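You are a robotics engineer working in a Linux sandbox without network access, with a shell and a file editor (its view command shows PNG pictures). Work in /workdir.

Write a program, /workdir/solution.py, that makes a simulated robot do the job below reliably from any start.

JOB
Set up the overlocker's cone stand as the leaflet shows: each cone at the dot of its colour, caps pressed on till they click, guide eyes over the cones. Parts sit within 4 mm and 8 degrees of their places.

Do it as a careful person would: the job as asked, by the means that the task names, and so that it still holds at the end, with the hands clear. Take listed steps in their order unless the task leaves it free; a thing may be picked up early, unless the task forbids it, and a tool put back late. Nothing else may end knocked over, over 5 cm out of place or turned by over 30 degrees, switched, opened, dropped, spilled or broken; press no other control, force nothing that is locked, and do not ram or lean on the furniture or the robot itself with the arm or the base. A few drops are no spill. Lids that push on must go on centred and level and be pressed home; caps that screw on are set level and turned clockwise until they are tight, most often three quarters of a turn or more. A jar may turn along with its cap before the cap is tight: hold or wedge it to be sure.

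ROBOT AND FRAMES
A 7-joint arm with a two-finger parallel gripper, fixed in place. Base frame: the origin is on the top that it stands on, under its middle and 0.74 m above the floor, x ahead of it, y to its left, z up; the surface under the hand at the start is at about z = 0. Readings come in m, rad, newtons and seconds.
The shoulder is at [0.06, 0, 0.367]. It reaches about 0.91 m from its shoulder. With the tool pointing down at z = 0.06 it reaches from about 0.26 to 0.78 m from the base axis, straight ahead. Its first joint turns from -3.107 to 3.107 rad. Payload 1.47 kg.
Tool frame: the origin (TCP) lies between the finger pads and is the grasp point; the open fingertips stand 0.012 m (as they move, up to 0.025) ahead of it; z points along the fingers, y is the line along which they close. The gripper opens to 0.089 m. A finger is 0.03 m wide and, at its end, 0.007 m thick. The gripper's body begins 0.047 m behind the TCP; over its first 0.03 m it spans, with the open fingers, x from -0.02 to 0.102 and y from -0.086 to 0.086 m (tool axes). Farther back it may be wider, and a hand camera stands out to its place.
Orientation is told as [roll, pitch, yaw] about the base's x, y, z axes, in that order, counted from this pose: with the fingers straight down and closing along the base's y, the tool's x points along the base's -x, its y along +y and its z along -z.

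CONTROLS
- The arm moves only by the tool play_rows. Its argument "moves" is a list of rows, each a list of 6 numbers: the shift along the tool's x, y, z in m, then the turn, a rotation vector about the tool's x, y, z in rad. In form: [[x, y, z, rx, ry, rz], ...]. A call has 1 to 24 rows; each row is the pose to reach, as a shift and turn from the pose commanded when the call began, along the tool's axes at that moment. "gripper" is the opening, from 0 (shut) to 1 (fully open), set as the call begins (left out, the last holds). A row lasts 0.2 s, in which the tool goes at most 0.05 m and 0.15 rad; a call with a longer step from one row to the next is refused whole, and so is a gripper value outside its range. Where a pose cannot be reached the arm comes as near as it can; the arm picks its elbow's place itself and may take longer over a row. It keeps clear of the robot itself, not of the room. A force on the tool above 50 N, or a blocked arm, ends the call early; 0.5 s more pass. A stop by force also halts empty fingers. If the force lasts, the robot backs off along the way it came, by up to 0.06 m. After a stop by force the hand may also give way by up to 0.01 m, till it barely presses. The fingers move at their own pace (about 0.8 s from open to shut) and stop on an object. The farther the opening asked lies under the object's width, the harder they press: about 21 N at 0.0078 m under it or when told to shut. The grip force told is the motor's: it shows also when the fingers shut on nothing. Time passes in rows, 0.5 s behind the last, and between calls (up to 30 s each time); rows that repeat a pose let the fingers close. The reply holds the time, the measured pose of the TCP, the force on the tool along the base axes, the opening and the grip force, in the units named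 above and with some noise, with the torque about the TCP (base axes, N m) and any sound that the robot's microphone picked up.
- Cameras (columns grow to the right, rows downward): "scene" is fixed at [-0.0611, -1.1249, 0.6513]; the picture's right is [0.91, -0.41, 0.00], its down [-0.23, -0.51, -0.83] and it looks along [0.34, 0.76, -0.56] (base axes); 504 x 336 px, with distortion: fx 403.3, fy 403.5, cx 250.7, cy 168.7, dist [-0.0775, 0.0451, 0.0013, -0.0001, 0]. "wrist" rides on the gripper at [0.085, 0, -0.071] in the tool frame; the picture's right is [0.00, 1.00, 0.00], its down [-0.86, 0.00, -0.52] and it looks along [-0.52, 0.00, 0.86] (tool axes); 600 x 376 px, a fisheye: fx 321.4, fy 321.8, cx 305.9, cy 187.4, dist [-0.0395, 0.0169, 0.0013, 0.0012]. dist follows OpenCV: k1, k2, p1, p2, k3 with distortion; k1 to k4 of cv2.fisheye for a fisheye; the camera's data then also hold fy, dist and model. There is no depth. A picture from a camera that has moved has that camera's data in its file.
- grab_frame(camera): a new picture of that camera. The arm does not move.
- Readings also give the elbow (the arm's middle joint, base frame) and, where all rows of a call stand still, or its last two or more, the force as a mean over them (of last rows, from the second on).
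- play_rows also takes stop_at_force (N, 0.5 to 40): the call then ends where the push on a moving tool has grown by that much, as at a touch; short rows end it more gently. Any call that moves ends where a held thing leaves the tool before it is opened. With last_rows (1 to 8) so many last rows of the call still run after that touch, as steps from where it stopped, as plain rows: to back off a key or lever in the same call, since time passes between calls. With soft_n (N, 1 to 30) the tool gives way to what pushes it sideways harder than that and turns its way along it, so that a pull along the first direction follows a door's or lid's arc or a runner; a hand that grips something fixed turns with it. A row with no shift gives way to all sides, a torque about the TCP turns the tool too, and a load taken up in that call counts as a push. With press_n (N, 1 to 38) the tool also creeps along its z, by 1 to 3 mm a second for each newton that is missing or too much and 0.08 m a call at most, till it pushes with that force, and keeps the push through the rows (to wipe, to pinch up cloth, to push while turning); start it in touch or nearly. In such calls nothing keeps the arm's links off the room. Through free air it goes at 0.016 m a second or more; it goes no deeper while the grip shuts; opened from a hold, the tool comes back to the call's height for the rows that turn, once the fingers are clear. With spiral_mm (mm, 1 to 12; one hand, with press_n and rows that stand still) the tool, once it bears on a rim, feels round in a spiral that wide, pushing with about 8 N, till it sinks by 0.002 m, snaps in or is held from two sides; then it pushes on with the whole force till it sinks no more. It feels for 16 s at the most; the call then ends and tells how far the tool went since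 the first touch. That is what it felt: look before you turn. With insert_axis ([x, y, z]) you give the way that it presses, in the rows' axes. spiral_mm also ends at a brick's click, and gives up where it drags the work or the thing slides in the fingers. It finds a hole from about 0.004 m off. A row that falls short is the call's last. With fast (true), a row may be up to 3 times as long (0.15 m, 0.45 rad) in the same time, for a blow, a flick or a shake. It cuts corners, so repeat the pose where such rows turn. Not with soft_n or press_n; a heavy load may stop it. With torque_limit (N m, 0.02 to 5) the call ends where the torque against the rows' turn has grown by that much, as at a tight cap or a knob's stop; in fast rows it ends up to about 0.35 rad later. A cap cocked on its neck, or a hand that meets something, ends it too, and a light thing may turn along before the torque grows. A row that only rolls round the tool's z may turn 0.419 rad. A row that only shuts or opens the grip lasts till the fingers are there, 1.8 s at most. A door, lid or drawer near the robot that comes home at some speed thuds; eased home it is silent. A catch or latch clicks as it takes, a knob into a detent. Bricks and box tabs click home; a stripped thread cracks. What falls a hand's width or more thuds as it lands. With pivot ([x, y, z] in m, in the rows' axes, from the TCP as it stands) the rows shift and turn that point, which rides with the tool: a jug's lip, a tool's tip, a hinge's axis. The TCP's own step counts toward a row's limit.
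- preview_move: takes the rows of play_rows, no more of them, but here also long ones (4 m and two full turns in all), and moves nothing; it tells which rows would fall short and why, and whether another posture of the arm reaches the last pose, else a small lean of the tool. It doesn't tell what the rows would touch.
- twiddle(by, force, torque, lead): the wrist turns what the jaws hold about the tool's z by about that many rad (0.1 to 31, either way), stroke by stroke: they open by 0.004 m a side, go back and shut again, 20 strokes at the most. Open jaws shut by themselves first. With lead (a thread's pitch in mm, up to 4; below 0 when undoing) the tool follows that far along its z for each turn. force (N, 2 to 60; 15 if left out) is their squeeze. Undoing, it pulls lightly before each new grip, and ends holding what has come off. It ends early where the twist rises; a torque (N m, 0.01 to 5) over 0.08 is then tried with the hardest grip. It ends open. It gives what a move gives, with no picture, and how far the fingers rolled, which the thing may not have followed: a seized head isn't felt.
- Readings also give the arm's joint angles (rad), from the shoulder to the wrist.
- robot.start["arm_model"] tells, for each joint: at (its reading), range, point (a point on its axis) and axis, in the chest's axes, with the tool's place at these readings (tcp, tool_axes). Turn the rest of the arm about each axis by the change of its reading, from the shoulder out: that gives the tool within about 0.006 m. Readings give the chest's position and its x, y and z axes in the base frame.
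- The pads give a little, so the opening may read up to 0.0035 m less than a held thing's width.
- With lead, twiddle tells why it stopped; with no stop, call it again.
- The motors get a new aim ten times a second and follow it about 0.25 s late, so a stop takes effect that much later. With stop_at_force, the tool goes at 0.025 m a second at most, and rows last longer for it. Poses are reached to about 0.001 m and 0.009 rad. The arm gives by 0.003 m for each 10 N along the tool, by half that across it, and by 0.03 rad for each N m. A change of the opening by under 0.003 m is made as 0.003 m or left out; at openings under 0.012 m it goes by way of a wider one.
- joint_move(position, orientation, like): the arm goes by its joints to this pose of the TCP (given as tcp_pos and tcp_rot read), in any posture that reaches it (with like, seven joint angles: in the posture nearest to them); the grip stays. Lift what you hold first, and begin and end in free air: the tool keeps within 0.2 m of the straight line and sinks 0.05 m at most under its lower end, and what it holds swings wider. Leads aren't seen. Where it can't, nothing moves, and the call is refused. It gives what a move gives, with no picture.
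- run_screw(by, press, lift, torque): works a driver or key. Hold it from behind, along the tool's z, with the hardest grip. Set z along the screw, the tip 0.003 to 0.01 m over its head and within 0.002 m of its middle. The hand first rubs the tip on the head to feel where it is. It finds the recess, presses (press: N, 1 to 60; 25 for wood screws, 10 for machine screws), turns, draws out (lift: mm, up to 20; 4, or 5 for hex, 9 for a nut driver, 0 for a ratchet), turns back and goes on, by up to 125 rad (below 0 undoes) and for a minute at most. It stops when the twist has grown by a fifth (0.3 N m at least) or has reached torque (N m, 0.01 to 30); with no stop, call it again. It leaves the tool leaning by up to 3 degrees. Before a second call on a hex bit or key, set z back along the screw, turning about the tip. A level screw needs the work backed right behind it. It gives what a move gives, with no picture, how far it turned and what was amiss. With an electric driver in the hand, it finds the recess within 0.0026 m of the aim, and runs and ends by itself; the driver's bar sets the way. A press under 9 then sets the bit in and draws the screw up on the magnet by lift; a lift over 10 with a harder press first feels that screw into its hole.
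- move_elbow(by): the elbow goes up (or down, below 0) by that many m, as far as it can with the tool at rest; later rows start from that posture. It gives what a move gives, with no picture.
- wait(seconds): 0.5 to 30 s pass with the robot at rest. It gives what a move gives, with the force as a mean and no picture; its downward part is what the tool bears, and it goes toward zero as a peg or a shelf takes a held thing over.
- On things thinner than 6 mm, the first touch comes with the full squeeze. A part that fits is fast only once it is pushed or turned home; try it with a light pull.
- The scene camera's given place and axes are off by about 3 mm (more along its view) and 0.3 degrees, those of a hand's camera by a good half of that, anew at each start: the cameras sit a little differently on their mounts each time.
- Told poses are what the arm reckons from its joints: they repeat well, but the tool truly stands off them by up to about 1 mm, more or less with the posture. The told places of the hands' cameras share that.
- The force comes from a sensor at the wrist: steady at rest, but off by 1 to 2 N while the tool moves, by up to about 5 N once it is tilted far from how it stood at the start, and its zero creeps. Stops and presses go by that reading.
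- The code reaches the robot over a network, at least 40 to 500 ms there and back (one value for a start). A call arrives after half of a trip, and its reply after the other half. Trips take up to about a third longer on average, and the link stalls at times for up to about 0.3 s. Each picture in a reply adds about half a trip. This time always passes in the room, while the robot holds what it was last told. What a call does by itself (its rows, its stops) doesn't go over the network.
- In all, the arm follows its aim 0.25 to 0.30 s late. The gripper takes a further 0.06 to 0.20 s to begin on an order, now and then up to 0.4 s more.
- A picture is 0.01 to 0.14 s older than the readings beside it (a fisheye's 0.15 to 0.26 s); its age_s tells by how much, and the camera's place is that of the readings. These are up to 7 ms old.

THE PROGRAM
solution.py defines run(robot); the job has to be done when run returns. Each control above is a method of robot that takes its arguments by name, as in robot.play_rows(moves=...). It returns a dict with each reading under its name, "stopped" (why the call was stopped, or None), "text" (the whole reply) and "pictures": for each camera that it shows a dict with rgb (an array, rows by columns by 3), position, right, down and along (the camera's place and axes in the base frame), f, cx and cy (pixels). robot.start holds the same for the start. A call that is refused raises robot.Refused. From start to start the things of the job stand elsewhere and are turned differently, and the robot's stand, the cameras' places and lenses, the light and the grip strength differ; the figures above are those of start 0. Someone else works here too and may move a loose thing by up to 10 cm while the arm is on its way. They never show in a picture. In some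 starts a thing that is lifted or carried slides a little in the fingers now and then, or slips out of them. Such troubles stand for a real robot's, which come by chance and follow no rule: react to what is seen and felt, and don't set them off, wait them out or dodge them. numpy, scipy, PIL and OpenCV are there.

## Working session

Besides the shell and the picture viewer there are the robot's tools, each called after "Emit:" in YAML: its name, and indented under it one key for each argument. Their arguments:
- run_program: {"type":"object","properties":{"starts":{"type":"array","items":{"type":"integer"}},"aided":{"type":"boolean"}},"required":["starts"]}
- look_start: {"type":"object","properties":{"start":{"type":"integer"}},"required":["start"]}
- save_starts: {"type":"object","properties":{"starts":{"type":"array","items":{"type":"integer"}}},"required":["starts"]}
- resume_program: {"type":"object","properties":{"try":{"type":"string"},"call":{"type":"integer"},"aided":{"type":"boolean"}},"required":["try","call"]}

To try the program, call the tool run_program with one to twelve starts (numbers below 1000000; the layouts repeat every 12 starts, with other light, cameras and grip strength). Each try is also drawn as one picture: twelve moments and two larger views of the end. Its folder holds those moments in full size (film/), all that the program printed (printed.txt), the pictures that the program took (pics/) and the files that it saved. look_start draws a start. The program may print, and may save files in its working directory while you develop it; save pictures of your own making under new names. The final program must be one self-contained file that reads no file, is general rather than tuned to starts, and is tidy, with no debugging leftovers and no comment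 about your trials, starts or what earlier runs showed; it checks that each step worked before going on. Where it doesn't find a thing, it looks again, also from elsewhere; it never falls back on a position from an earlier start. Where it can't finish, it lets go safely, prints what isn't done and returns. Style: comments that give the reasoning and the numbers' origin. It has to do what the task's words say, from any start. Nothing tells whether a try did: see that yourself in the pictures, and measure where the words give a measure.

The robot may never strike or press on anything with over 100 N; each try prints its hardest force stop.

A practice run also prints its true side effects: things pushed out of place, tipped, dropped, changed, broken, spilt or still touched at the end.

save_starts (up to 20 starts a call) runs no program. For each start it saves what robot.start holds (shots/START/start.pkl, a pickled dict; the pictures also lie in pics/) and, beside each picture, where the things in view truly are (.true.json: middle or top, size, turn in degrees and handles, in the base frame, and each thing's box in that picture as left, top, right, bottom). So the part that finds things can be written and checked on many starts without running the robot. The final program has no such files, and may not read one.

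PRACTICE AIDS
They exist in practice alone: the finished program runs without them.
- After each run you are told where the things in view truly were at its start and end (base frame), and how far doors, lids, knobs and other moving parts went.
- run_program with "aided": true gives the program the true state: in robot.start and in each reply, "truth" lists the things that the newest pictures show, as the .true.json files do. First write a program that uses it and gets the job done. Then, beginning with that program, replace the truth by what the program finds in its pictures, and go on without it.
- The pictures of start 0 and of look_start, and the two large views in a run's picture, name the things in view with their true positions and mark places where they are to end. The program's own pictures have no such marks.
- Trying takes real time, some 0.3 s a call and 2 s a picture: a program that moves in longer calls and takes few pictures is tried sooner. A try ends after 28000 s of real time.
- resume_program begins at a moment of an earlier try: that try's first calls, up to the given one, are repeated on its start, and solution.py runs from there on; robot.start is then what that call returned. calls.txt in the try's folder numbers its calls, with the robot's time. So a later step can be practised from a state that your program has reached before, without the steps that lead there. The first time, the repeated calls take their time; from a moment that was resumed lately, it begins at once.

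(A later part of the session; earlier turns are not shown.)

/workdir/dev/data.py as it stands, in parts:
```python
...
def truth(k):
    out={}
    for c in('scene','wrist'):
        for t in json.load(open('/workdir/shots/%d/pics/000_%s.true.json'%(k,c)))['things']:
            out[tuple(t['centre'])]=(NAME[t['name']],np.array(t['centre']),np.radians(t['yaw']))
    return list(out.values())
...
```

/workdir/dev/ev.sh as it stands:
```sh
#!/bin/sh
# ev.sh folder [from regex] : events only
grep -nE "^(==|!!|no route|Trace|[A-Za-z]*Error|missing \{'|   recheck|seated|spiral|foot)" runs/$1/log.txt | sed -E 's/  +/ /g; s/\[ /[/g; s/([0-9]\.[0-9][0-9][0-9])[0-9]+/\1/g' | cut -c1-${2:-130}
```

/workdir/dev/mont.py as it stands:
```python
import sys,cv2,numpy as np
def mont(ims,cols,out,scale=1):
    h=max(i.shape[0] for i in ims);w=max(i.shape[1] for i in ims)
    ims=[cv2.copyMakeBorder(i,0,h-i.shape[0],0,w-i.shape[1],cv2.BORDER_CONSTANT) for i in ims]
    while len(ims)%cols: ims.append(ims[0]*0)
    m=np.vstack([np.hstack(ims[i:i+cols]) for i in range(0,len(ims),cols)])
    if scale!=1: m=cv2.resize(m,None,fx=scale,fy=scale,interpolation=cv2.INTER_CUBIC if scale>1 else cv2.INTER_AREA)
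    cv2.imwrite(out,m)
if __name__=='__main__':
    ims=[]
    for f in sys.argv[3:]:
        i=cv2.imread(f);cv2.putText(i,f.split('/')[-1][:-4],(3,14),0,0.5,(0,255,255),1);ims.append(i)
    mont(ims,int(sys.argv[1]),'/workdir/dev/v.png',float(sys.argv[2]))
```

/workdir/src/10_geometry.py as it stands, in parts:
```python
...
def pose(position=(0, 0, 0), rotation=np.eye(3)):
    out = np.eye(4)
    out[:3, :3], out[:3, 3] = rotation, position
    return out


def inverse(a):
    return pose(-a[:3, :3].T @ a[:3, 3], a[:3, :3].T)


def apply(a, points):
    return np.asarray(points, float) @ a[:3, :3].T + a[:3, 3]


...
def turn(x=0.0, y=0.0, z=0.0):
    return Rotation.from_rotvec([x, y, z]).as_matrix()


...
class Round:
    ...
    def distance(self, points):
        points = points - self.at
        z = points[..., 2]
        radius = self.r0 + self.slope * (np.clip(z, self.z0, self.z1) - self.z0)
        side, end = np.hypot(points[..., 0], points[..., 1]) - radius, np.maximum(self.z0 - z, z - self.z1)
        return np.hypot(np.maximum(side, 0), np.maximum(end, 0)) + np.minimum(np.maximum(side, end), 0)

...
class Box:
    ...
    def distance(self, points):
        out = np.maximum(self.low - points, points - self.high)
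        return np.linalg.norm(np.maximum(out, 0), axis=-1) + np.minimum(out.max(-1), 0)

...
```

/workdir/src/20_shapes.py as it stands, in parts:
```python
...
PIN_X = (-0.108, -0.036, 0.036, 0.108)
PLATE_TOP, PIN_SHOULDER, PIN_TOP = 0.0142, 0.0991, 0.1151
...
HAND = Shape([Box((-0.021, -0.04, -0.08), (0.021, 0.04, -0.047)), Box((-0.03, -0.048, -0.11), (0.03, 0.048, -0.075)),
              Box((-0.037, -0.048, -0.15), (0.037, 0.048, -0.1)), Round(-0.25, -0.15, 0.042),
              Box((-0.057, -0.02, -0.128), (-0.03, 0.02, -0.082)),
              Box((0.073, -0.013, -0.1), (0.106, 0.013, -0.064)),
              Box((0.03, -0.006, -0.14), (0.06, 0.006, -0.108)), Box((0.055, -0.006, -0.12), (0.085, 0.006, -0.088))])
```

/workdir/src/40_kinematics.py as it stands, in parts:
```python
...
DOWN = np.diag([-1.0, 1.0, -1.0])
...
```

```bash
cd /workdir && dev/ev.sh 031_start70 150 | sed -n '5,200p' | grep -v "^[0-9]*:foot" | head -70
```

```text
120:== place pad [0.534 0.254 0.014] [0.491 0.539 0.125 0.032 0. 0.004 ] foot 0.099
134:seated ('pad', 0) support 0.93 seen 0.76 [0.605 0.274 0.362] 0.020
139:== fetch pad [0.296 0.051 0. ] [0.214 0.239 0.028 -0.214 0.35 0. ] 
152:== place pad [0.495 0.238 0.014] [0.498 0.495 0.128 0.287 0.349 0.002 ] foot 0.099
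155:== injected ('pad', 1) -0.033
156:!! setback pad on pin 2 injected
178:seated ('pad', 1) support 0.10 seen 0.76 [-0.919 0.009 0.039] 0.000
192:missing {'pad': 1}
216:missing {'pad': 1}
251:== fetch pad [0.496 0.239 0.018] [0.504 0.496 0.038 0.264 0.014 -0.079] astray
253: recheck astray 0.933 1.0 0.846 [-0.071 -0.229 1.042] 0.019
262:== set down pad [0.457 0.309 0.027] [0.660 0.503 0.027 1.435 -0.000 -0.000] 0.199
266:missing {'pad': 1}
297:== fetch pad [0.457 0.310 -0. ] [0.662 0.504 0.024 -0.924 -0. -0. ] 
311:== place pad [0.483 0.202 0.014] [0.446 0.469 0.124 0.079 -0.004 0.004 ] foot 0.099
325:seated ('pad', 1) support 0.83 seen 0.82 [0.771 -0.070 0.858] 0.018
330:== fetch pad [0.242 -0.047 -0. ] [-0.235 0.188 0.028 1.544 0.65 -0. ] 
344:== place pad [0.466 0.168 0.014] [0.393 0.444 0.128 0.130 0.649 0. ] foot 0.099
347:== injected ('pad', 2) -0.035
348:!! setback pad on pin 3 injected
371:seated ('pad', 2) support 0.19 seen 0.83 [0.805 -0.801 0.009] 0.000
384:missing {'pad': 1}
409:missing {'pad': 1}
435:missing {'pad': 1}
462:no route True [-0.964 0.294 0.340 -0.625 -0.105 -0. ]
463:no route True [-1.020 0.283 0.342 -0.319 -0.074 0. ]
464:no route True [-1.090 0.279 0.343 0. -0.063 0. ]
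506:== drag pad [0.458 0.17 0.017] [0.431 0.431 0.045 -1.479 -0.95 0. ] [-0.012 0.048 0. ]
508: recheck astray 0.448 0.731 0.635 [0.033 0.022 0.000] 0.000
509:missing {'pad': 1}
540:== fetch pad [0.459 0.170 0.018] [0.398 0.425 0.044 -0.117 0.159 0.125] astray
542: recheck astray 0.873 0.751 0.842 [-0.235 -0.035 1.233] 0.023
546:!! setback pad on pin 3 the hand did not get down to the part
566:seated ('pad', 2) support 0.23 seen 0.84 [1.361 -1.447 -0.149] 0.001
579:missing {'pad': 1}
602:missing {'pad': 1}
636:== drag pad [0.458 0.170 0.023 ] [0.403 0.433 0.052 -2.498 -0. 0. ] [-0.035 0.035 0. ]
638: recheck astray 0.905 0.691 0.831 [-0.204 0.020 -0.556] 0.011
644:missing {'pad': 1}
672:== fetch pad [0.459 0.170 0.019 ] [0.395 0.431 0.043 -0.376 0.004 0.176] astray
674: recheck astray 0.833 0.75 0.8 [-0.440 -0.352 0.031] 0.060
678:!! setback pad on pin 3 the hand did not get down to the part
698:seated ('pad', 2) support 0.19 seen 0.77 [0.166 0.251 -0.065] 0.001
710:missing {'pad': 1}
738:== fetch pad [0.459 0.170 0.018] [0.394 0.432 0.042 -0.404 0.032 0.177] astray
740: recheck astray 0.831 0.742 0.809 [-0.256 -0.345 1.440] 0.041
744:!! setback pad on pin 3 the hand did not get down to the part
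764:seated ('pad', 2) support 0.18 seen 0.77 [0.594 -0.109 -0.036] 0.000
777:missing {'pad': 1}
805:== drag pad [0.458 0.17 0.022] [0.403 0.433 0.051 0.644 -0. 0. ] [-0.035 0.035 0. ]
807: recheck astray 0.81 0.740 0.811 [-0.153 -0.238 0.409] 0.032
813:missing {'pad': 1}
836:missing {'pad': 1}
873:== drag pad [0.452 0.174 0.021] [0.418 0.429 0.050 -2.513 -0. 0. ] [-0.012 0.048 0. ]
875: recheck astray 0.965 0.721 0.888 [0.050 0.274 0.975] 0.016
881:missing {'pad': 1}
905:missing {'pad': 1}
940:== fetch pad [0.452 0.189 0.018] [0.454 0.432 0.042 0.579 -0.007 -0.130] astray
942: recheck astray 0.837 0.860 0.813 [0.061 -0.109 0.511] 0.004
946:!! setback pad on pin 3 the hand did not get down to the part
966:seated ('pad', 2) support 0.21 seen 0.77 [-0.447 0.003 0.023] 0.000
979:missing {'pad': 1}
1004:missing {'pad': 1}
1034:== drag pad [0.451 0.188 0.021] [0.439 0.437 0.055 2.178 -0.65 0. ] [-0.012 -0.048 0. ]
1036: recheck astray 0.781 1.0 0.826 [-0.073 0.181 0.778 ] 0.009
1042:missing {'pad': 1}
1067:missing {'pad': 1}
1101:== fetch pad [0.647 0.382 -0. ] [0.577 0.701 0.024 -0.577 0. -0. ] 
1112:== place pad [0.432 0.164 0.014] [0.417 0.406 0.124 -0.105 -0.002 -0.002 ] foot 0.099
1115:!! setback pad on pin 3 the stand is not where it was
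```

View /workdir/runs/031_start70/film.png

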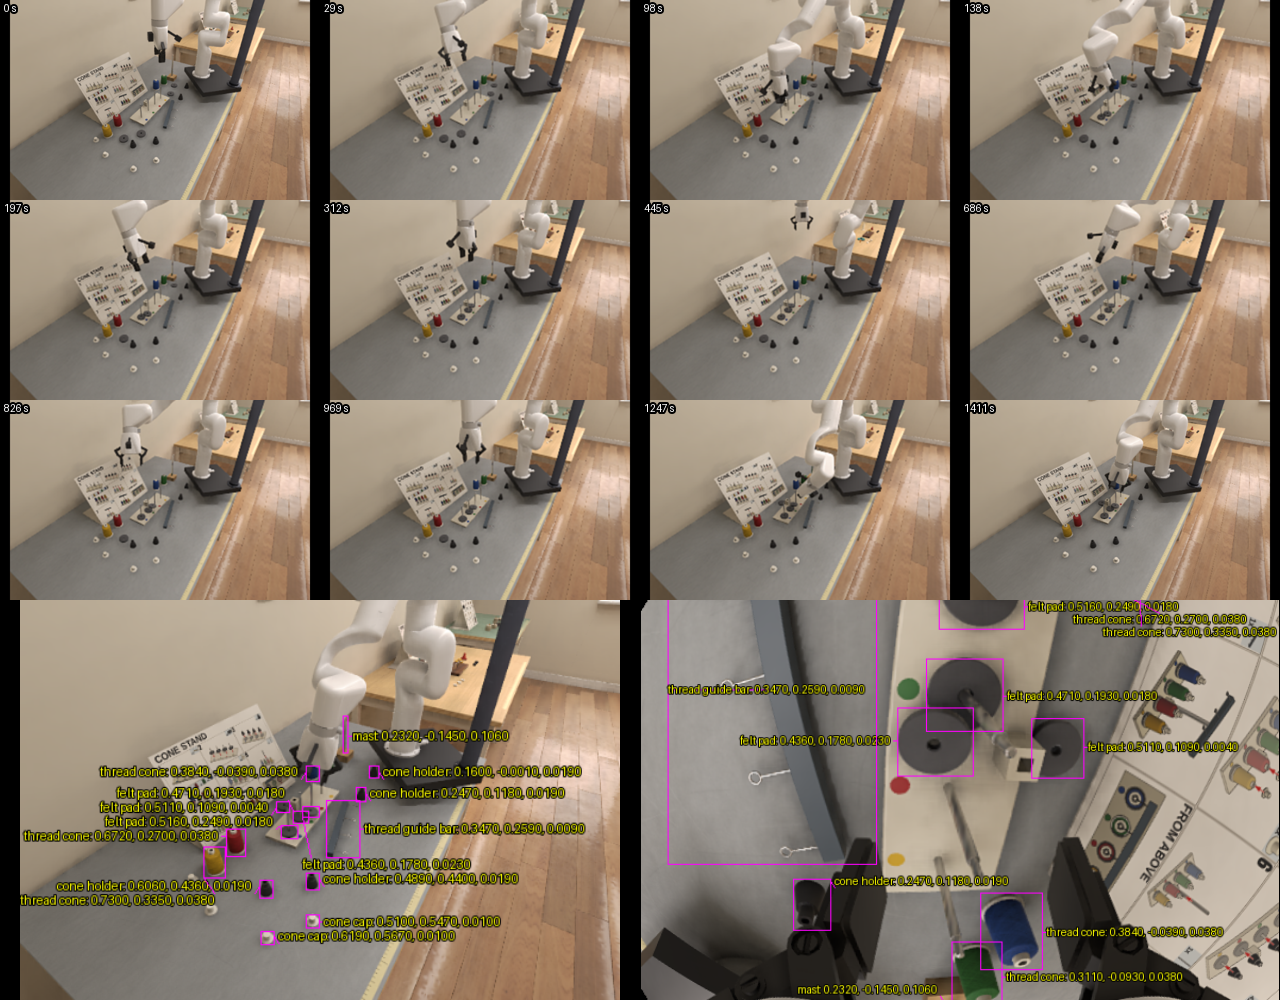

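```bash
cd /workdir && p(){ sed -n "$2" runs/$1/log.txt | grep -v "preview\|grab_frame\|elbow room" | sed -E 's/ q \[[^]]*\]//' | cut -c1-210; echo; }; p 031_start70 '506,509p;540,546p;636,644p;672,678p;805,813p;873,881p;940,946p;1034,1042p'; for s in 71 74 81; do grep -n -B6 "did not get down" runs/031_start$s/log.txt | grep -v "preview\|grab_frame\|elbow room" | sed -E 's/ q \[[^]]*\]//' | cut -c1-190; done
```

```text
== drag pad [0.4584 0.17   0.0178] [ 0.4319  0.4318  0.0459 -1.4791 -0.95    0.    ] [-0.0129  0.0483  0.    ]
   recheck astray 0.4489795918367347 0.7313432835820896 0.6356877323420075 [0.0339 0.0225 0.0001] 0.00023141848616695747
missing {'pad': 1}
== fetch pad [0.4594 0.1704 0.0187] [ 0.3988  0.425   0.0446 -0.1175  0.1592  0.1252] astray
   recheck astray 0.8737864077669902 0.7518248175182481 0.8421052631578947 [-0.2355 -0.0353  1.2332] 0.02358594400459596
  236 play_rows 2  500.6 [0.4623, 0.162, 0.0951] [-0.122, -0.183, -2.86] F [0.2, -0.1, 0.1] w 0.064 0.0  
  237 play_rows 13 {'stop_at_force': 4} 503.2 [0.4572, 0.1634, 0.0701] [-0.124, -0.182, -2.86] F [-0.2, -0.9, 1.4] w 0.064 0.1 stopped in row 9: the force on the tool changed by as much as was asked; the comman
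  238 play_rows 7  505.6 [0.4781, 0.1562, 0.1719] [-0.122, -0.183, -2.86] F [0.1, 0.1, 0.4] w 0.064 0.0  
!! setback pad on pin 3 the hand did not get down to the part
== drag pad [0.4584 0.1701 0.023 ] [ 0.4036  0.4332  0.0521 -2.498  -0.      0.    ] [-0.0354  0.0354  0.    ]
   recheck astray 0.9058823529411765 0.6910569105691057 0.8318318318318318 [-0.2046  0.0209 -0.5569] 0.011259995283333794
  275 play_rows 18 {'stop_at_force': 3.0} 603.6 [0.4585, 0.1702, 0.0988] [0.002, 0.004, 1.047] F [0.6, -0.9, 0.5] w 0.0 17.1  
  276 play_rows 16 {'stop_at_force': 3.0} 607.0 [0.4588, 0.1703, 0.0681] [0.002, 0.004, 1.047] F [0.2, -0.3, 0.7] w 0.0 17.0 stopped in row 13: the force on the tool changed by as much as was asked; the command
  277 play_rows 1  608.1 [0.4587, 0.1703, 0.0681] [0.002, 0.004, 1.047] F [-0.4, -0.5, 2.9] w 0.0 17.4  
  278 play_rows 13 {'stop_at_force': 15} 611.5 [0.4229, 0.2052, 0.0664] [0.002, 0.004, 1.047] F [0.4, -0.8, 0.7] w 0.0 17.0  
  279 play_rows 5  613.7 [0.4223, 0.2054, 0.1306] [0.002, 0.004, 1.047] F [0.2, -0.6, 0.1] w 0.0 16.9  
missing {'pad': 1}
== fetch pad [0.4594 0.1705 0.019 ] [ 0.395   0.4319  0.0433 -0.3764  0.0041  0.1762] astray
   recheck astray 0.8333333333333334 0.75 0.8 [-0.4408 -0.3528  0.0316] 0.06081170350142543
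  293 play_rows 2  647.6 [0.462, 0.1602, 0.0921] [-0.138, -0.05, -3.122] F [-0.1, -0.4, 0.2] w 0.0637 0.1  
  294 play_rows 13 {'stop_at_force': 4} 650.6 [0.4601, 0.1647, 0.0599] [-0.14, -0.047, -3.122] F [-0.2, -0.6, 1.0] w 0.0637 0.1 stopped in row 11: the force on the tool changed by as much as was asked; the comm
  295 play_rows 7  653.0 [0.4596, 0.1645, 0.1642] [-0.138, -0.049, -3.122] F [0.3, -0.5, 0.3] w 0.0637 0.1  
!! setback pad on pin 3 the hand did not get down to the part
== drag pad [0.4585 0.17   0.0226] [ 0.4031  0.4333  0.0516  0.6441 -0.      0.    ] [-0.0354  0.0354  0.    ]
   recheck astray 0.81 0.7407407407407407 0.8117154811715481 [-0.1531 -0.2382  0.4095] 0.0321972519433267
  351 play_rows 18 {'stop_at_force': 3.0} 793.4 [0.4586, 0.1698, 0.0982] [0.0, 0.0, -2.096] F [0.4, -0.3, 0.6] w 0.0 16.9  
  352 play_rows 16 {'stop_at_force': 3.0} 797.7 [0.4589, 0.1704, 0.0537] [0.0, 0.0, -2.096] F [0.3, -0.2, 0.7] w 0.0 17.3 stopped in row 16: the force on the tool changed by as much as was asked; the commanded 
  353 play_rows 1  798.8 [0.4589, 0.17, 0.0533] [0.0, 0.002, -2.096] F [0.8, -0.7, 1.7] w 0.0 17.1  
  354 play_rows 13 {'stop_at_force': 15} 802.3 [0.4231, 0.2056, 0.0524] [0.0, 0.0, -2.096] F [0.4, -0.9, 0.2] w 0.0 17.1  
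  355 play_rows 5  804.2 [0.423, 0.2053, 0.1159] [0.0, 0.0, -2.096] F [0.5, -0.4, 0.2] w 0.0 17.0  
missing {'pad': 1}
== drag pad [0.4526 0.1748 0.0218] [ 0.4188  0.4298  0.0508 -2.5132 -0.      0.    ] [-0.0129  0.0483  0.    ]
   recheck astray 0.9659090909090909 0.7213114754098361 0.8885941644562334 [0.0508 0.2748 0.9756] 0.016813548330567942
  381 play_rows 18 {'stop_at_force': 3.0} 882.3 [0.4527, 0.1752, 0.0975] [0.002, 0.004, 1.047] F [0.2, -0.3, 0.1] w 0.0 17.1  
  382 play_rows 16 {'stop_at_force': 3.0} 885.9 [0.4536, 0.1755, 0.0642] [0.0, 0.003, 1.045] F [1.0, 0.0, -1.1] w 0.0 17.4 stopped in row 14: the force on the tool changed by as much as was asked; the commanded
  383 play_rows 1  887.0 [0.4535, 0.1755, 0.0643] [0.0, 0.003, 1.047] F [2.5, 1.1, 1.1] w 0.0 17.4  
  384 play_rows 13 {'stop_at_force': 15} 890.5 [0.442, 0.2185, 0.0635] [0.003, -0.004, 1.028] F [2.4, -8.2, 0.5] w 0.0 17.2  
  385 play_rows 5  892.4 [0.4394, 0.2237, 0.1275] [0.0, 0.002, 1.047] F [0.3, -0.8, 0.1] w 0.0 16.9  
missing {'pad': 1}
== fetch pad [0.4521 0.1893 0.0186] [ 0.4546  0.4326  0.0429  0.5797 -0.007  -0.1308] astray
   recheck astray 0.8376068376068376 0.8602941176470589 0.8133971291866029 [ 0.0611 -0.1097  0.5113] 0.00410340760183902
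  409 play_rows 2  960.6 [0.4435, 0.1931, 0.0935] [0.127, 0.005, -2.107] F [0.8, -0.7, 0.0] w 0.0556 0.0  
  410 play_rows 13 {'stop_at_force': 4} 963.4 [0.4463, 0.1915, 0.0631] [0.129, 0.006, -2.107] F [-0.2, 0.2, 0.7] w 0.0556 0.1 stopped in row 10: the force on the tool changed by as much as was asked; the comman
  411 play_rows 7  965.8 [0.4351, 0.1976, 0.1668] [0.127, 0.005, -2.107] F [0.3, -0.5, 0.4] w 0.0556 0.1  
!! setback pad on pin 3 the hand did not get down to the part
== drag pad [0.4512 0.1889 0.0219] [ 0.4397  0.4375  0.055   2.1783 -0.65    0.    ] [-0.0129 -0.0483  0.    ]
   recheck astray 0.7819548872180451 1.0 0.8268292682926829 [-0.0736  0.1815  0.778 ] 0.00905783392289844
  444 play_rows 18 {'stop_at_force': 3.0} 1053.3 [0.4801, 0.1728, 0.0923] [-0.003, 0.651, -0.523] F [-0.9, 0.6, 0.3] w 0.0 14.4  
  445 play_rows 16 {'stop_at_force': 3.0} 1057.6 [0.4576, 0.1851, 0.0571] [-0.003, 0.653, -0.525] F [0.0, -0.8, -1.1] w 0.0 14.5 stopped in row 16: the force on the tool changed by as much as was asked; the com
  446 play_rows 1  1058.9 [0.4579, 0.1853, 0.0566] [0.0, 0.65, -0.522] F [-0.2, 0.1, 0.3] w 0.0 14.2  
  447 play_rows 13 {'stop_at_force': 15} 1062.4 [0.4468, 0.1438, 0.0586] [0.012, 0.651, -0.517] F [1.8, 10.6, 2.3] w 0.0 14.1  
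  448 play_rows 5  1064.3 [0.4766, 0.1185, 0.1079] [-0.002, 0.649, -0.524] F [-1.1, 0.3, -0.5] w 0.0 14.8  
missing {'pad': 1}

426-   recheck astray 0.9021739130434783 0.7131782945736435 0.8564593301435407 [-0.6143  0.264   0.4154] 0.024200473902479334
427-   confirm cone [ 0.4393 -0.4518] moved 0.9 1 support 0.86 like 0.93
428-  203 play_rows 2  335.3 [0.3141, -0.4333, 0.0924] [0.019, -0.021, 1.555] F [-0.5, -0.6, 0.1] w 0.0628 0.0  
429-  204 play_rows 13 {'stop_at_force': 4} 337.5 [0.3138, -0.4324, 0.0688] [0.019, -0.019, 1.555] F [-0.7, 0.1, 0.8] w 0.0628 0.1 stopped in row 8: the force on the tool changed by as much 
430-  205 play_rows 7  339.6 [0.313, -0.432, 0.1728] [0.019, -0.021, 1.555] F [-0.7, -0.3, -0.1] w 0.0628 0.1  
431:!! setback pad on pin 4 the hand did not get down to the part
457-== fetch pad [ 0.6001 -0.1553  0.0142] [-0.2885  0.567   0.0407 -0.7586 -0.1963 -0.    ] astray
459-   recheck astray 0.6055045871559633 0.8320610687022901 0.7264957264957265 [-0.2837  0.2973  0.0006] 7.006997900844936e-06
460-  224 play_rows 2  397.1 [0.5986, -0.1527, 0.0902] [0.002, 0.197, 2.092] F [0.2, 0.5, -0.1] w 0.0636 0.0  
461-  225 play_rows 13 {'stop_at_force': 4} 400.3 [0.6029, -0.1597, 0.0478] [0.002, 0.199, 2.092] F [-0.9, 1.1, 0.6] w 0.0636 0.1 stopped in row 13: the force on the tool changed by as much 
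462-  226 play_rows 7  402.5 [0.5926, -0.1428, 0.1497] [0.0, 0.197, 2.092] F [0.3, 0.5, -0.2] w 0.0639 0.2  
463:!! setback pad on pin 4 the hand did not get down to the part
--
586-== fetch pad [ 0.5996 -0.1553  0.0142] [-0.2888  0.5666  0.0406 -0.7581 -0.1963 -0.    ] astray
588-   recheck astray 0.6090909090909091 0.8396946564885496 0.7637130801687764 [-0.04    0.752   0.0004] 0.0004174131647087137
589-  283 play_rows 2  531.6 [0.5982, -0.1521, 0.0904] [0.002, 0.194, 2.098] F [0.5, 0.2, -0.1] w 0.0636 0.0  
590-  284 play_rows 13 {'stop_at_force': 4} 534.9 [0.602, -0.1595, 0.0474] [0.0, 0.196, 2.098] F [-0.1, 0.5, -0.3] w 0.0639 0.0 stopped in row 13: the force on the tool changed by as much as
591-  285 play_rows 7  537.0 [0.5925, -0.1415, 0.1497] [0.0, 0.194, 2.098] F [0.2, 0.4, -0.1] w 0.0639 0.1  
592:!! setback pad on pin 4 the hand did not get down to the part
213-== fetch pad [ 0.5228 -0.1897  0.0178] [-0.3918  0.4904  0.0398  0.1223  0.1428  0.0105] astray
215-   recheck astray 0.648936170212766 0.6811594202898551 0.7675438596491229 [-0.8383 -0.072   1.4967] 0.09763317111766355
216-  98 play_rows 2  161.0 [0.5263, -0.1916, 0.091] [-0.002, -0.239, 2.871] F [0.0, 0.0, 0.4] w 0.0628 0.0  
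217-  99 play_rows 13 {'stop_at_force': 4} 162.8 [0.5232, -0.1899, 0.0767] [-0.002, -0.238, 2.871] F [-0.6, 0.5, 0.6] w 0.0628 0.0 stopped in row 6: the force on the tool changed by as much 
218-  100 play_rows 7  164.8 [0.5454, -0.1968, 0.1777] [-0.002, -0.239, 2.871] F [-0.1, 0.1, 0.2] w 0.0628 0.0  
219:!! setback pad on pin 2 the hand did not get down to the part
```

```bash
cd /workdir && cat src/20_shapes.py; cat dev/lib.py
```

```text
# ---------------------------------------------------------------- the kit
# Sizes come from fitting these shapes to close pictures of the parts (good to about 0.3 mm). Each part has
# its origin in the middle of its foot. The stand's origin is on the table under the middle of the pin row,
# with x along the row and y towards the mast's socket.

PIN_X = (-0.108, -0.036, 0.036, 0.108)
PLATE_TOP, PIN_SHOULDER, PIN_TOP = 0.0142, 0.0991, 0.1151
DOT_Y, DOT_RADIUS = -0.0365, 0.0072
SOCKET_Y, SOCKET_TOP = 0.042, 0.046
CAP_HEIGHT, MAST_LENGTH, MAST_REST, BLOCK_TOP = 0.02, 0.2, 0.006, 0.03

STAND = Shape(
    [Box((-0.1497, -0.048, 0.003), (0.1497, 0.0573, 0.0129), foot=False),
     Box((-0.012, SOCKET_Y - 0.012, PLATE_TOP), (0.012, SOCKET_Y + 0.012, SOCKET_TOP))]
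    + [solid for x in PIN_X for solid in (
        Round(PLATE_TOP, PIN_SHOULDER, 0.0037, at=(x, 0)),
        Round(PIN_SHOULDER, PIN_TOP - 0.001, 0.00257, at=(x, 0), rims=(False, False)),
        Round(PIN_TOP - 0.001, PIN_TOP, 0.00257, 0.0016, at=(x, 0), rims=(False, True)))],
    [((0, SOCKET_Y, SOCKET_TOP), 0.0051, False)] + [((x, DOT_Y, PLATE_TOP), DOT_RADIUS, True) for x in PIN_X])

SHAPES = {
    "pad": Shape([Round(0, 0.0072, 0.0248)], [((0, 0, 0.0078), 0.0041, True)]),
    "holder": Shape([Round(0, 0.0238, 0.0162, 0.0109), Round(0.0238, 0.0378, 0.0077)],
                    [((0, 0, 0.0378), 0.0041, True)]),
    "cone": Shape([Round(0, 0.0042, 0.0251, rims=(False, True)),
                   Round(0.0042, 0.0644, 0.0227, 0.0204, rims=(False, True), domed=True),
                   Round(0.0644, 0.0683, 0.0194, 0.0084, rims=(False, False)), Round(0.0683, 0.0756, 0.0084)],
                  [((0, 0, 0.0756), 0.0045, True)]),
    "cap": Shape([Round(0, 0.0024, 0.015), Round(0.0024, 0.019, 0.008, rims=(False, False)),
                  Round(0.019, CAP_HEIGHT, 0.008, 0.0074, rims=(False, True))]),
    "mast": Shape([Box((-0.0048, -0.0048, 0), (0.0048, 0.0048, MAST_LENGTH))]),
    # The wire eyes reach 42 mm towards -y, like the pins from the socket; their rings are too thin to fit.
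    "bar": Shape([Box((-0.1216, -0.0099, 0), (0.1216, 0.0099, 0.0177), foot=False)]
                 + [Box((x - 0.001, -0.035, 0.013), (x + 0.001, -0.0099, 0.0145), foot=False) for x in PIN_X],
                 [((0, 0, 0), 0.0051, False)], [Round(0.013, 0.015, 0.007, at=(x, -SOCKET_Y)) for x in PIN_X]),
    "block": Shape([Box((-0.03, -0.03, 0), (0.03, 0.03, BLOCK_TOP), foot=False)]),
}
# The leaflet is an A3 card that leans back by 30 degrees; its origin is the middle of its lower edge. Its
# place is found to about 8 mm, so the hand keeps clear of a slab that much larger.
LEAFLET_LEAN = 0.52
LEAFLET = Shape([Box((-0.21, 0, 0), (0.21, 0.001, 0.297))], unseen=[Box((-0.218, -0.006, 0), (0.218, 0.04, 0.305))])
# The stand sits in the middle of a 1.4 x 0.85 m table. A wall runs along the table's back, and there may be one
# 0.2 m off either end; the wrist of a tilted hand reaches that far.
WALLS = Shape([Box((-1.5, 0.43, 0), (1.5, 1, 1.5)), Box((-1.5, -1, 0), (-0.89, 1, 1.5)), Box((0.89, -1, 0), (1.5, 1, 1.5))],
              spacing=1)

# ---------------------------------------------------------------- the robot's own shape

AXIS = np.array([0.06, 0.0, 0.0])
# The black board that the arm stands on, with its pedestal and the pole behind; and the arm's own column.
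MOUNT = Shape([Box((-0.137, -0.130, 0.066), (0.135, 0.177, 0.108)), Round(0, 0.066, 0.118),
               Round(0.108, 1.2, 0.04, at=(-0.1, 0.14))])
COLUMN = Shape([Round(0.108, 0.122, 0.064, at=AXIS), Round(0.122, 0.42, 0.05, at=AXIS)])
FULL_OPENING = 0.0889
CAMERA_AT, CAMERA_LOOKS = np.array([0.085, 0, -0.071]), unit(np.array([-0.516, 0, 0.856]))


def fingertip(opening):
    """How far the fingertips stand ahead of the TCP: they swing on 55 mm links, upright at a 17.8 mm gap."""
    return np.sqrt(0.055 ** 2 - (opening / 2 - 0.0089) ** 2) - 0.03


def fingers(opening):
    """Both fingers with their links, in the tool frame."""
    half, tip = opening / 2, fingertip(opening)
    spans = ((0.016, half, half + 0.007, tip - 0.039, tip),
             (0.012, half, half + 0.011, tip - 0.039, tip - 0.014),
             (0.016, half + 0.003, half + 0.020, tip - 0.055, tip - 0.037),
             (0.016, min(0.014, half), half + 0.012, -0.08, tip - 0.05),
             (0.009, half + 0.003, half + 0.034, tip - 0.068, tip - 0.047),
             (0.007, 0.03, half + 0.042, -0.098, tip - 0.062))
    return Shape([Box((-x, side * y0, z0), (x, side * y1, z1)) for x, y0, y1, z0, z1 in spans for side in (-1, 1)])


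# Palm, housing, wrist, the box on the hand's back, and the camera with its strut (tool frame).
HAND = Shape([Box((-0.021, -0.04, -0.08), (0.021, 0.04, -0.047)), Box((-0.03, -0.048, -0.11), (0.03, 0.048, -0.075)),
              Box((-0.037, -0.048, -0.15), (0.037, 0.048, -0.1)), Round(-0.25, -0.15, 0.042),
              Box((-0.057, -0.02, -0.128), (-0.03, 0.02, -0.082)),
              Box((0.073, -0.013, -0.1), (0.106, 0.013, -0.064)),
              Box((0.03, -0.006, -0.14), (0.06, 0.006, -0.108)), Box((0.055, -0.006, -0.12), (0.085, 0.006, -0.088))])


import glob,json,os,sys,pickle,time
_files=sorted(glob.glob('/workdir/src/*.py'))
def note(*a): pass
for _f in _files: exec(compile(open(_f).read(),_f,'exec'))
from mont import mont
np.set_printoptions(precision=4,suppress=True,linewidth=200)
def pic(png):
    d=json.load(open(png[:-4]+'.json')); d['rgb']=cv2.imread(png)[...,::-1].copy(); return d
_a=np.array([-0.5164,0,0.8564]);_a/=np.linalg.norm(_a)
CAM_IN_TOOL=pose([0.085,0,-0.071],np.array([[0,1,0],np.cross(_a,[0,1,0]),_a]).T)
def loadview(png,width=0.0888):
    v=View(pic(png)); v.name=png
    if v.fisheye:
        v.tool=v.told@inverse(CAM_IN_TOOL)
        if 'fingers' in globals(): v.hand=[(fingers(width),v.tool)]
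    return v
def runview(run,n,width=0.0888,cam='wrist'): return loadview(glob.glob('/workdir/runs/%03d_*/pics/%03d_%s.png'%(run,n,cam))[0],width)
def draw(view,items,s=3,blockers=(),box=None,pad=14,gain=1.0):
    im=cv2.resize(view.rgb.astype(np.uint8)[...,::-1],None,fx=s,fy=s,interpolation=cv2.INTER_CUBIC)
    im=(255*(im/255.)**(1/gain)).astype(np.uint8); allp=[]
    for shape,where in items:
        o=Outline(view,shape,where,[b for b in blockers if b[1] is not where])
        if not len(o.points): continue
        m,t=o.nearest_edges(1.5); allp.append(o.pixels)
        for p,mm,tt in zip(o.pixels,m,t):
            c=(0,255,0) if tt>0.1 and abs(mm)<1 else (0,0,255)
            cv2.circle(im,tuple(int(round(x)) for x in (p+.5)*s-.5),1 if s>2 else 0,c,-1)
    if box and allp:
        P=np.vstack(allp);lo=np.maximum(P.min(0)-pad,0).astype(int)*s;hi=(P.max(0)+pad).astype(int)*s
        im=im[lo[1]:hi[1],lo[0]:hi[0]]
    return im
```

```bash
cd /workdir && cat src/10_geometry.py; grep -n "room(\|hull(" src/*.py | cut -c1-150
```

```text
import contextlib
import heapq
import itertools

import cv2
import numpy as np
from scipy import ndimage
from scipy.spatial.transform import Rotation

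UP = np.array([0.0, 0.0, 1.0])


# ---------------------------------------------------------------- poses (4 x 4 matrices)

def pose(position=(0, 0, 0), rotation=np.eye(3)):
    out = np.eye(4)
    out[:3, :3], out[:3, 3] = rotation, position
    return out


def inverse(a):
    return pose(-a[:3, :3].T @ a[:3, 3], a[:3, :3].T)


def apply(a, points):
    return np.asarray(points, float) @ a[:3, :3].T + a[:3, 3]


def shifted(a, by):
    return pose(a[:3, 3] + by, a[:3, :3])


def turn(x=0.0, y=0.0, z=0.0):
    return Rotation.from_rotvec([x, y, z]).as_matrix()


def rotvec(rotation):
    return Rotation.from_matrix(rotation).as_rotvec()


def gap(a, b):
    """Distance and angle between two poses."""
    return np.linalg.norm(a[:3, 3] - b[:3, 3]), np.linalg.norm(rotvec(a[:3, :3].T @ b[:3, :3]))


def wrap(angle, period=2 * np.pi):
    return (angle + period / 2) % period - period / 2


def heading(vector):
    return np.arctan2(vector[1], vector[0])


def unit(vector):
    return vector / (np.linalg.norm(vector, axis=-1, keepdims=True) + 1e-12)


def lean_of(a):
    """Angle between the z axis of a pose and the vertical."""
    return np.arccos(np.clip(a[2, 2], -1, 1))


# ---------------------------------------------------------------- solids

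def circle(centre, radius, spacing):
    """Points and tangents along a level circle."""
    count = int(np.clip(2 * np.pi * radius / spacing, 10, 72))
    angle = (np.arange(count) + 0.5) * 2 * np.pi / count
    out = np.c_[np.cos(angle), np.sin(angle), 0 * angle]
    return np.asarray(centre) + radius * out, np.cross(UP, out)


def line(a, b, spacing):
    """Points and tangents along a straight edge, short of its ends, where edges blur together."""
    a, b = np.asarray(a, float), np.asarray(b, float)
    count = int(np.clip(np.linalg.norm(b - a) / spacing, 2, 50))
    share = (np.arange(count) + 1.0) / (count + 1)
    return a + share[:, None] * (b - a), np.tile(unit(b - a), (count, 1))


class Round:
    """A cylinder or cut cone along z. `rims` says which of its two rims show as clean edges; a `domed` top
    shows one only on its far side, against what lies behind."""

    def __init__(self, z0, z1, r0, r1=None, at=(0.0, 0.0), rims=(True, True), domed=False):
        self.z0, self.z1, self.r0, self.r1 = z0, z1, r0, r0 if r1 is None else r1
        self.at, self.rims, self.domed = np.array([at[0], at[1], 0.0]), rims, domed
        self.slope = (self.r1 - self.r0) / (z1 - z0)

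    def edges(self, eye, spacing):
        ends = ((self.z0, self.r0), (self.z1, self.r1))
        found = [circle(self.at + z * UP, r, spacing) for (z, r), shows in zip(ends, self.rims) if shows]
        eye = eye - self.at
        cosine = (self.r0 + self.slope * (eye[2] - self.z0)) / (np.hypot(eye[0], eye[1]) + 1e-9)
        if self.domed:
            points, tangents = found.pop()
            far = unit((points - self.at)[:, :2]) @ unit(eye[:2]) < cosine
            found.append((points[far], tangents[far]))
        if abs(cosine) < 1 and self.z1 - self.z0 > 2 * spacing:
            for angle in heading(eye) + np.array([-1, 1]) * np.arccos(cosine):
                out = np.array([np.cos(angle), np.sin(angle), 0])
                found.append(line(*(self.at + z * UP + r * out for z, r in ends), spacing))
        return found

    def blocks(self, start, way, grow):
        """Which of the segments start + t * way, 0 < t < 1, pass through the solid."""
        start = start - self.at
        rise = np.where(np.abs(way[:, 2]) < 1e-9, 1e-9, way[:, 2])
        ends = (np.array([[self.z0 - grow], [self.z1 + grow]]) - start[:, 2]) / rise
        first, last = np.maximum(ends.min(0), 0), np.minimum(ends.max(0), 1)
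        radius, widening = self.r0 + grow + self.slope * (start[:, 2] - self.z0), self.slope * way[:, 2]
        a = (way[:, :2] ** 2).sum(1) - widening ** 2
        b = (start[:, :2] * way[:, :2]).sum(1) - radius * widening
        c = (start[:, :2] ** 2).sum(1) - radius ** 2
        t = np.array([first, last, np.clip(-b / np.where(np.abs(a) < 1e-12, 1e-12, a), first, last)])
        return (first < last) & ((a * t * t + 2 * b * t + c).min(0) < 0)

    def distance(self, points):
        points = points - self.at
        z = points[..., 2]
        radius = self.r0 + self.slope * (np.clip(z, self.z0, self.z1) - self.z0)
        side, end = np.hypot(points[..., 0], points[..., 1]) - radius, np.maximum(self.z0 - z, z - self.z1)
        return np.hypot(np.maximum(side, 0), np.maximum(end, 0)) + np.minimum(np.maximum(side, end), 0)

    def skin(self, spacing):
        count = max(2, int((self.z1 - self.z0) / spacing) + 1)
        rings = zip(np.linspace(self.z0, self.z1, count), np.linspace(self.r0, self.r1, count))
        return np.vstack([circle(self.at + z * UP, r, spacing)[0] for z, r in rings])


class Box:
    """A box between two corners. `foot` says whether its four lower edges show cleanly from above."""

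    def __init__(self, low, high, foot=True):
        self.low, self.high, self.foot = np.minimum(low, high), np.maximum(low, high), foot

    def edges(self, eye, spacing):
        found = []
        for axis, a, b in itertools.product(range(3), (self.low, self.high), (self.low, self.high)):
            ends = np.array([self.low, self.high])
            ends[:, (axis + 1) % 3], ends[:, (axis + 2) % 3] = a[(axis + 1) % 3], b[(axis + 2) % 3]
            if self.foot or ends[1, 2] > self.low[2] or eye[2] < self.low[2]:
                found.append(line(*ends, spacing))
        return found

    def blocks(self, start, way, grow):
        way = np.where(np.abs(way) < 1e-9, 1e-9, way)
        ends = np.array([(self.low - grow - start) / way, (self.high + grow - start) / way])
        return np.maximum(ends.min(0).max(1), 0) < np.minimum(ends.max(0).min(1), 1)

    def distance(self, points):
        out = np.maximum(self.low - points, points - self.high)
        return np.linalg.norm(np.maximum(out, 0), axis=-1) + np.minimum(out.max(-1), 0)

    def skin(self, spacing):
        axes = [np.linspace(a, b, max(2, int(np.ceil((b - a) / spacing)) + 1)) for a, b in zip(self.low, self.high)]
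        points = np.stack(np.meshgrid(*axes), -1).reshape(-1, 3)
        return points[self.distance(points) > -1e-9]


class Shape:
    """Solids, and flat marks on them: (centre, radius or half side, is it round)."""

    def __init__(self, solids, marks=(), unseen=(), spacing=0.008):
        self.solids, self.marks, self.unseen = list(solids), list(marks), list(unseen)
        self.skin = np.vstack([solid.skin(spacing) for solid in self.solids + self.unseen])
        self.centre = (self.skin.min(0) + self.skin.max(0)) / 2
        self.radius = np.linalg.norm(self.skin - self.centre, axis=1).max()

    def edges(self, eye, spacing):
        """Points and tangents of the edges that the shape does not itself hide from the eye."""
        found = [edge for solid in self.solids for edge in solid.edges(eye, spacing)]
        for centre, size, is_round in self.marks:
            if is_round:
                found.append(circle(centre, size, spacing / 2))
            else:
                corners = np.asarray(centre) + size * np.array([[1, 1, 0], [-1, 1, 0], [-1, -1, 0], [1, -1, 0]])
                found += [line(corners[i - 1], corners[i], spacing / 2) for i in range(4)]
        points, tangents = (np.vstack(column) for column in zip(*found))
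        # The sight line starts 1 mm off the edge and the solids are shrunk a hair, so no edge hides itself.
        start = points + 0.001 * unit(eye - points)
        shown = ~np.any([solid.blocks(start, eye - start, -0.00005) for solid in self.solids], 0)
        return points[shown], tangents[shown]

    def blocks(self, start, way, grow):
        return np.any([solid.blocks(start, way, grow) for solid in self.solids + self.unseen], 0)

    def distance(self, points):
        return np.min([solid.distance(points) for solid in self.solids + self.unseen], 0)


def hidden(points, eye, blockers, grow):
    """Which points are hidden from the eye by any of the (shape, pose) pairs, grown by a margin."""
    out = np.zeros(len(points), bool)
    way = eye - points
    for shape, where in blockers:
        to_centre = apply(where, shape.centre) - points
        along = np.clip((to_centre * way).sum(1) / (way * way).sum(1), 0, 1)
        near = np.linalg.norm(to_centre - along[:, None] * way, axis=1) < shape.radius + grow
        if near.any():
            out[near] |= shape.blocks(apply(inverse(where), points[near]), way[near] @ where[:3, :3], grow)
    return out


src/70_planning.py:35:def hull(opening):
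src/70_planning.py:40:def room(tools, points, obstacles):
src/70_planning.py:46:def elbow_room(chain, joints, obstacles):
src/70_planning.py:59:    free = elbow_room(chain, joints, obstacles)
src/70_planning.py:81:        free = room(stacks[index], points, obstacles).min()
src/70_planning.py:91:    return ranked(chain, stacks, np.abs(choices)[:, 1], hull(grip.open), obstacles, 0.003, tried)
src/70_planning.py:101:    return ranked(chain, stacks, np.zeros(len(stacks)), hull(grip.loose), obstacles, 0.002, tried)
src/70_planning.py:152:    points, found = hull(opening), {}
src/70_planning.py:176:    kind, hold, points = load.part.kind, load.hold, hull(wide_open(load))
src/70_planning.py:202:    return ranked(chain, stacks, costs, hull(opening), obstacles, 0.002, tried)
src/70_planning.py:214:    ends = room([arm.aim, goal], points, obstacles)
src/70_planning.py:222:        if (room(checked, points, obstacles).min() >= need
src/80_job.py:22:    def hull(self, opening=0.0):
src/80_job.py:23:        points = hull(max(self.arm.width, opening))
src/80_job.py:41:        path = route(arm, stack[-1], self.hull(opening or 0.0), things)
src/80_job.py:50:        note("elbow room %.3f" % elbow_room(arm.chain, ahead, things).min())
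src/80_job.py:51:        return elbow_room(arm.chain, ahead, things).min() > 0.003
src/80_job.py:58:        note("swing", arm.joints.round(2), plain.round(2), room(way, self.hull(), self.bench.things()).min())
src/80_job.py:59:        return room(way, self.hull(), self.bench.things()).min() > 0.015 and arm.swing_to(goal, plain)
src/80_job.py:84:        return arm.play(max(ways, key=lambda way: min(room(way[1:], self.hull(), things).min(), 0.01)
src/80_job.py:405:        stack = self.travel(ranked(arm.chain, stacks, np.zeros(len(stacks)), hull(0), bench.things(step), 0.002), 0.0)
src/80_job.py:460:            arm.feel(shifted(arm.aim, -apply(arm.aim, self.hull())[:, 2].min() * UP))
```

```bash
cd /workdir/dev && head -c 700 ../runs/031_start70/truth.jsonl; echo; grep -o '{[^{}]*stand base[^{}]*}' ../runs/031_start70/truth.jsonl | head -2; cat > /tmp/pins.py <<'E'
import sys; sys.path.insert(0,'/workdir/dev')
from lib import *
import re,ast
def stand_of(run,n):
    best=None
    for l in open(run+'/truth.jsonl'):
        d=json.loads(l)
        if d['n']>n: break
        for t in d['truth']:
            if 'stand base' in str(t.get('name')): best=t
    return best
for run in sorted(glob.glob('/workdir/runs/031_*')):
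    L=open(run+'/log.txt').read().split('\n')
    head=''
    for i,l in enumerate(L):
        if l.startswith('=='): head=l
        m=re.match(r"\s+(\d+) play_rows \d+ \{'stop_at_force': (4|3.0)\} [\d.]+ (\[.*?\]) (\[.*?\]) F (\[.*?\]) w ([\d.]+)",l)
        if m and ('astray' in head or 'drag' in head):
            n=int(m[1]); p=ast.literal_eval(m[3]); r=ast.literal_eval(m[4])
            T=pose(p,Rotation.from_euler('xyz',r).as_matrix()@DOWN)
            s=stand_of(run,n)
            k=[k for k in s if 'turn' in k][0]
            S=pose((s['middle'][0],s['middle'][1],0),turn(z=np.radians(s[k])))
            # which way round
            S=S@pose((0,-0.00465,0))
            if np.linalg.norm(apply(S,(0,0.1,0))[:2]-apply(S,(0,0,0))[:2])<0: pass
            tips=apply(inverse(T)@S,[(x,0,PIN_TOP) for x in PIN_X])
            d=HAND.distance(tips)
            near=[t for t in tips if t[2]<-0.035 and -0.06<t[0]<0.13 and abs(t[1])<0.06]
            if near: print(run[-2:],n,'STOP' if 'stopped' in l else 'free',head[3:8],'z %.3f'%p[2],' '.join(str((t*1e3).round().astype(int)) for t in near),'model %.1f'%(d.min()*1e3))
E
python3 /tmp/pins.py
```

```text
{"n": 7, "truth": [{"name": "felt pad", "centre": [0.554, 0.369, 0.004], "size": [0.05, 0.05, 0.008], "yaw": -136.0, "tilt": 0, "foot_top_z": [0.0, 0.008]}, {"name": "cone holder", "centre": [0.489, 0.44, 0.019], "size": [0.033, 0.033, 0.038], "yaw": -161.0, "tilt": 0, "foot_top_z": [0.0, 0.038]}, {"name": "thread cone", "centre": [0.384, -0.039, 0.038], "size": [0.05, 0.05, 0.076], "yaw": -114.0, "tilt": 0, "foot_top_z": [0.0, 0.076]}, {"name": "felt pad", "centre": [0.297, 0.051, 0.004], "size": [0.05, 0.05, 0.008], "yaw": -133.0, "tilt": 0, "foot_top_z": [0.0, 0.008]}, {"name": "cone holder", "centre": [0.247, 0.118, 0.019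], "size": [0.033, 0.033, 0.038], "yaw": -112.0, "tilt": 0, "foot_tTraceback (most recent call last):
  File "/tmp/pins.py", line 22, in <module>
    k=[k for k in s if 'turn' in k][0]
                  ^
TypeError: 'NoneType' object is not iterable
```

```bash
cd /workdir/dev && python3 - <<'E'
import json,glob
for run in sorted(glob.glob('/workdir/runs/031_*')):
    names=set()
    for l in open(run+'/truth.jsonl'):
        for t in json.loads(l)['truth']: names.add(t['name'])
    print(run[-2:],names)
E
grep -h "^== place pad" ../runs/031_start7[014]/log.txt ../runs/031_start81/log.txt | cut -c1-50 | head -0
```

```text
70 {'thread cone', 'cone cap', 'felt pad', 'mast', 'cone holder', 'thread guide bar'}
71 {'thread cone', 'cone cap', 'felt pad', 'mast', 'cone holder', 'thread guide bar'}
74 {'thread cone', 'cone cap', 'felt pad', 'mast', 'cone holder', 'thread guide bar'}
81 {'thread cone', 'cone cap', 'felt pad', 'mast', 'cone holder', 'thread guide bar'}
```

```bash
cd /workdir/dev && cat > /tmp/pins.py <<'E'
import sys; sys.path.insert(0,'/workdir/dev')
from lib import *
import re,ast
ST={'70':(0.4588,0.1778,-135),'71':(0.299,-0.350,-90),'74':(0.5298,-0.1065,-45),'81':(0.450,-0.199,180)}
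for run in sorted(glob.glob('/workdir/runs/031_*')):
    L=open(run+'/log.txt').read().split('\n')
    head=''
    for i,l in enumerate(L):
        if l.startswith('=='): head=l
        m=re.match(r"\s+(\d+) play_rows \d+ \{'stop_at_force': (4|3.0)\} [\d.]+ (\[.*?\]) (\[.*?\]) F (\[.*?\]) w ([\d.]+)",l)
        if m and ('astray' in head or 'drag' in head):
            n=int(m[1]); p=ast.literal_eval(m[3]); r=ast.literal_eval(m[4])
            if run[-2:]=='70' and n>383: continue
            T=pose(p,Rotation.from_euler('xyz',r).as_matrix()@DOWN)
            s=ST[run[-2:]]
            S=pose((s[0],s[1],0),turn(z=np.radians(s[2])))
            tips=apply(inverse(T)@S,[(x,0,PIN_TOP) for x in PIN_X])
            d=HAND.distance(tips)
            near=[t for t in tips if t[2]<-0.035 and -0.06<t[0]<0.13 and abs(t[1])<0.06]
            if near: print(run[-2:],n,'STOP' if 'stopped' in l else 'free',head[3:8],'z %.3f w %s'%(p[2],m[6]),' '.join(str((t*1e3).round().astype(int)) for t in near),'model %.1f'%(d.min()*1e3))
E
python3 /tmp/pins.py
```

```text
70 103 free fetch z 0.040 w 0.064 [ 38  26 -74] [-34  27 -73] model 4.5
70 237 STOP fetch z 0.070 w 0.064 [ 28 -37 -47] [-34  -1 -40] model 7.3
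70 276 STOP drag  z 0.068 w 0.0 [-41  -5 -47] [ 28  13 -47] [ 98  32 -47] model 7.5
70 294 STOP fetch z 0.060 w 0.0637 [ 22 -46 -50] [-30   4 -55] model 5.7
70 323 STOP fetch z 0.059 w 0.0637 [ 21 -46 -51] [-29   5 -56] model 6.5
70 352 STOP drag  z 0.054 w 0.0 [111  24 -61] [ 41   5 -61] [-28 -13 -61] model 7.4
70 382 STOP drag  z 0.064 w 0.0 [-39 -13 -51] [ 30   6 -51] [100  24 -51] model 9.3
71 90 free fetch z 0.039 w 0.0628 [-34  13 -76] [ 36  -6 -76] [105 -24 -76] model 3.8
71 204 STOP fetch z 0.069 w 0.0628 [-47  16 -45] [ 25  15 -47] model 4.0
71 233 free fetch z 0.039 w 0.0628 [-39  14 -76] [ 33  14 -76] model 2.7
71 497 free fetch z 0.074 w 0.0299 [-36   1 -41] [ 34 -17 -41] model 14.0
74 128 free fetch z 0.039 w 0.0629 [-34 -22 -76] [ 38 -21 -76] [110 -21 -76] model 4.1
74 225 STOP fetch z 0.048 w 0.0636 [-34  28 -75] [ 35   9 -62] model 3.5
74 284 STOP fetch z 0.047 w 0.0639 [-33  27 -76] [ 35   8 -62] model 3.2
74 321 free fetch z 0.042 w 0.0636 [105 -19 -89] [ 33 -19 -79] [-38 -19 -68] model 3.4
81 99 STOP fetch z 0.077 w 0.0628 [ 26  -1 -46] model 5.0
81 128 free fetch z 0.040 w 0.0628 [ 39   0 -75] [-31  20 -75] model 0.6
81 261 free fetch z 0.044 w 0.0628 [114   3 -71] [ 42   6 -71] [-30   8 -71] model 3.8
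81 392 free fetch z 0.074 w 0.0288 [ 34   2 -41] [-38   2 -41] model 14.5
```

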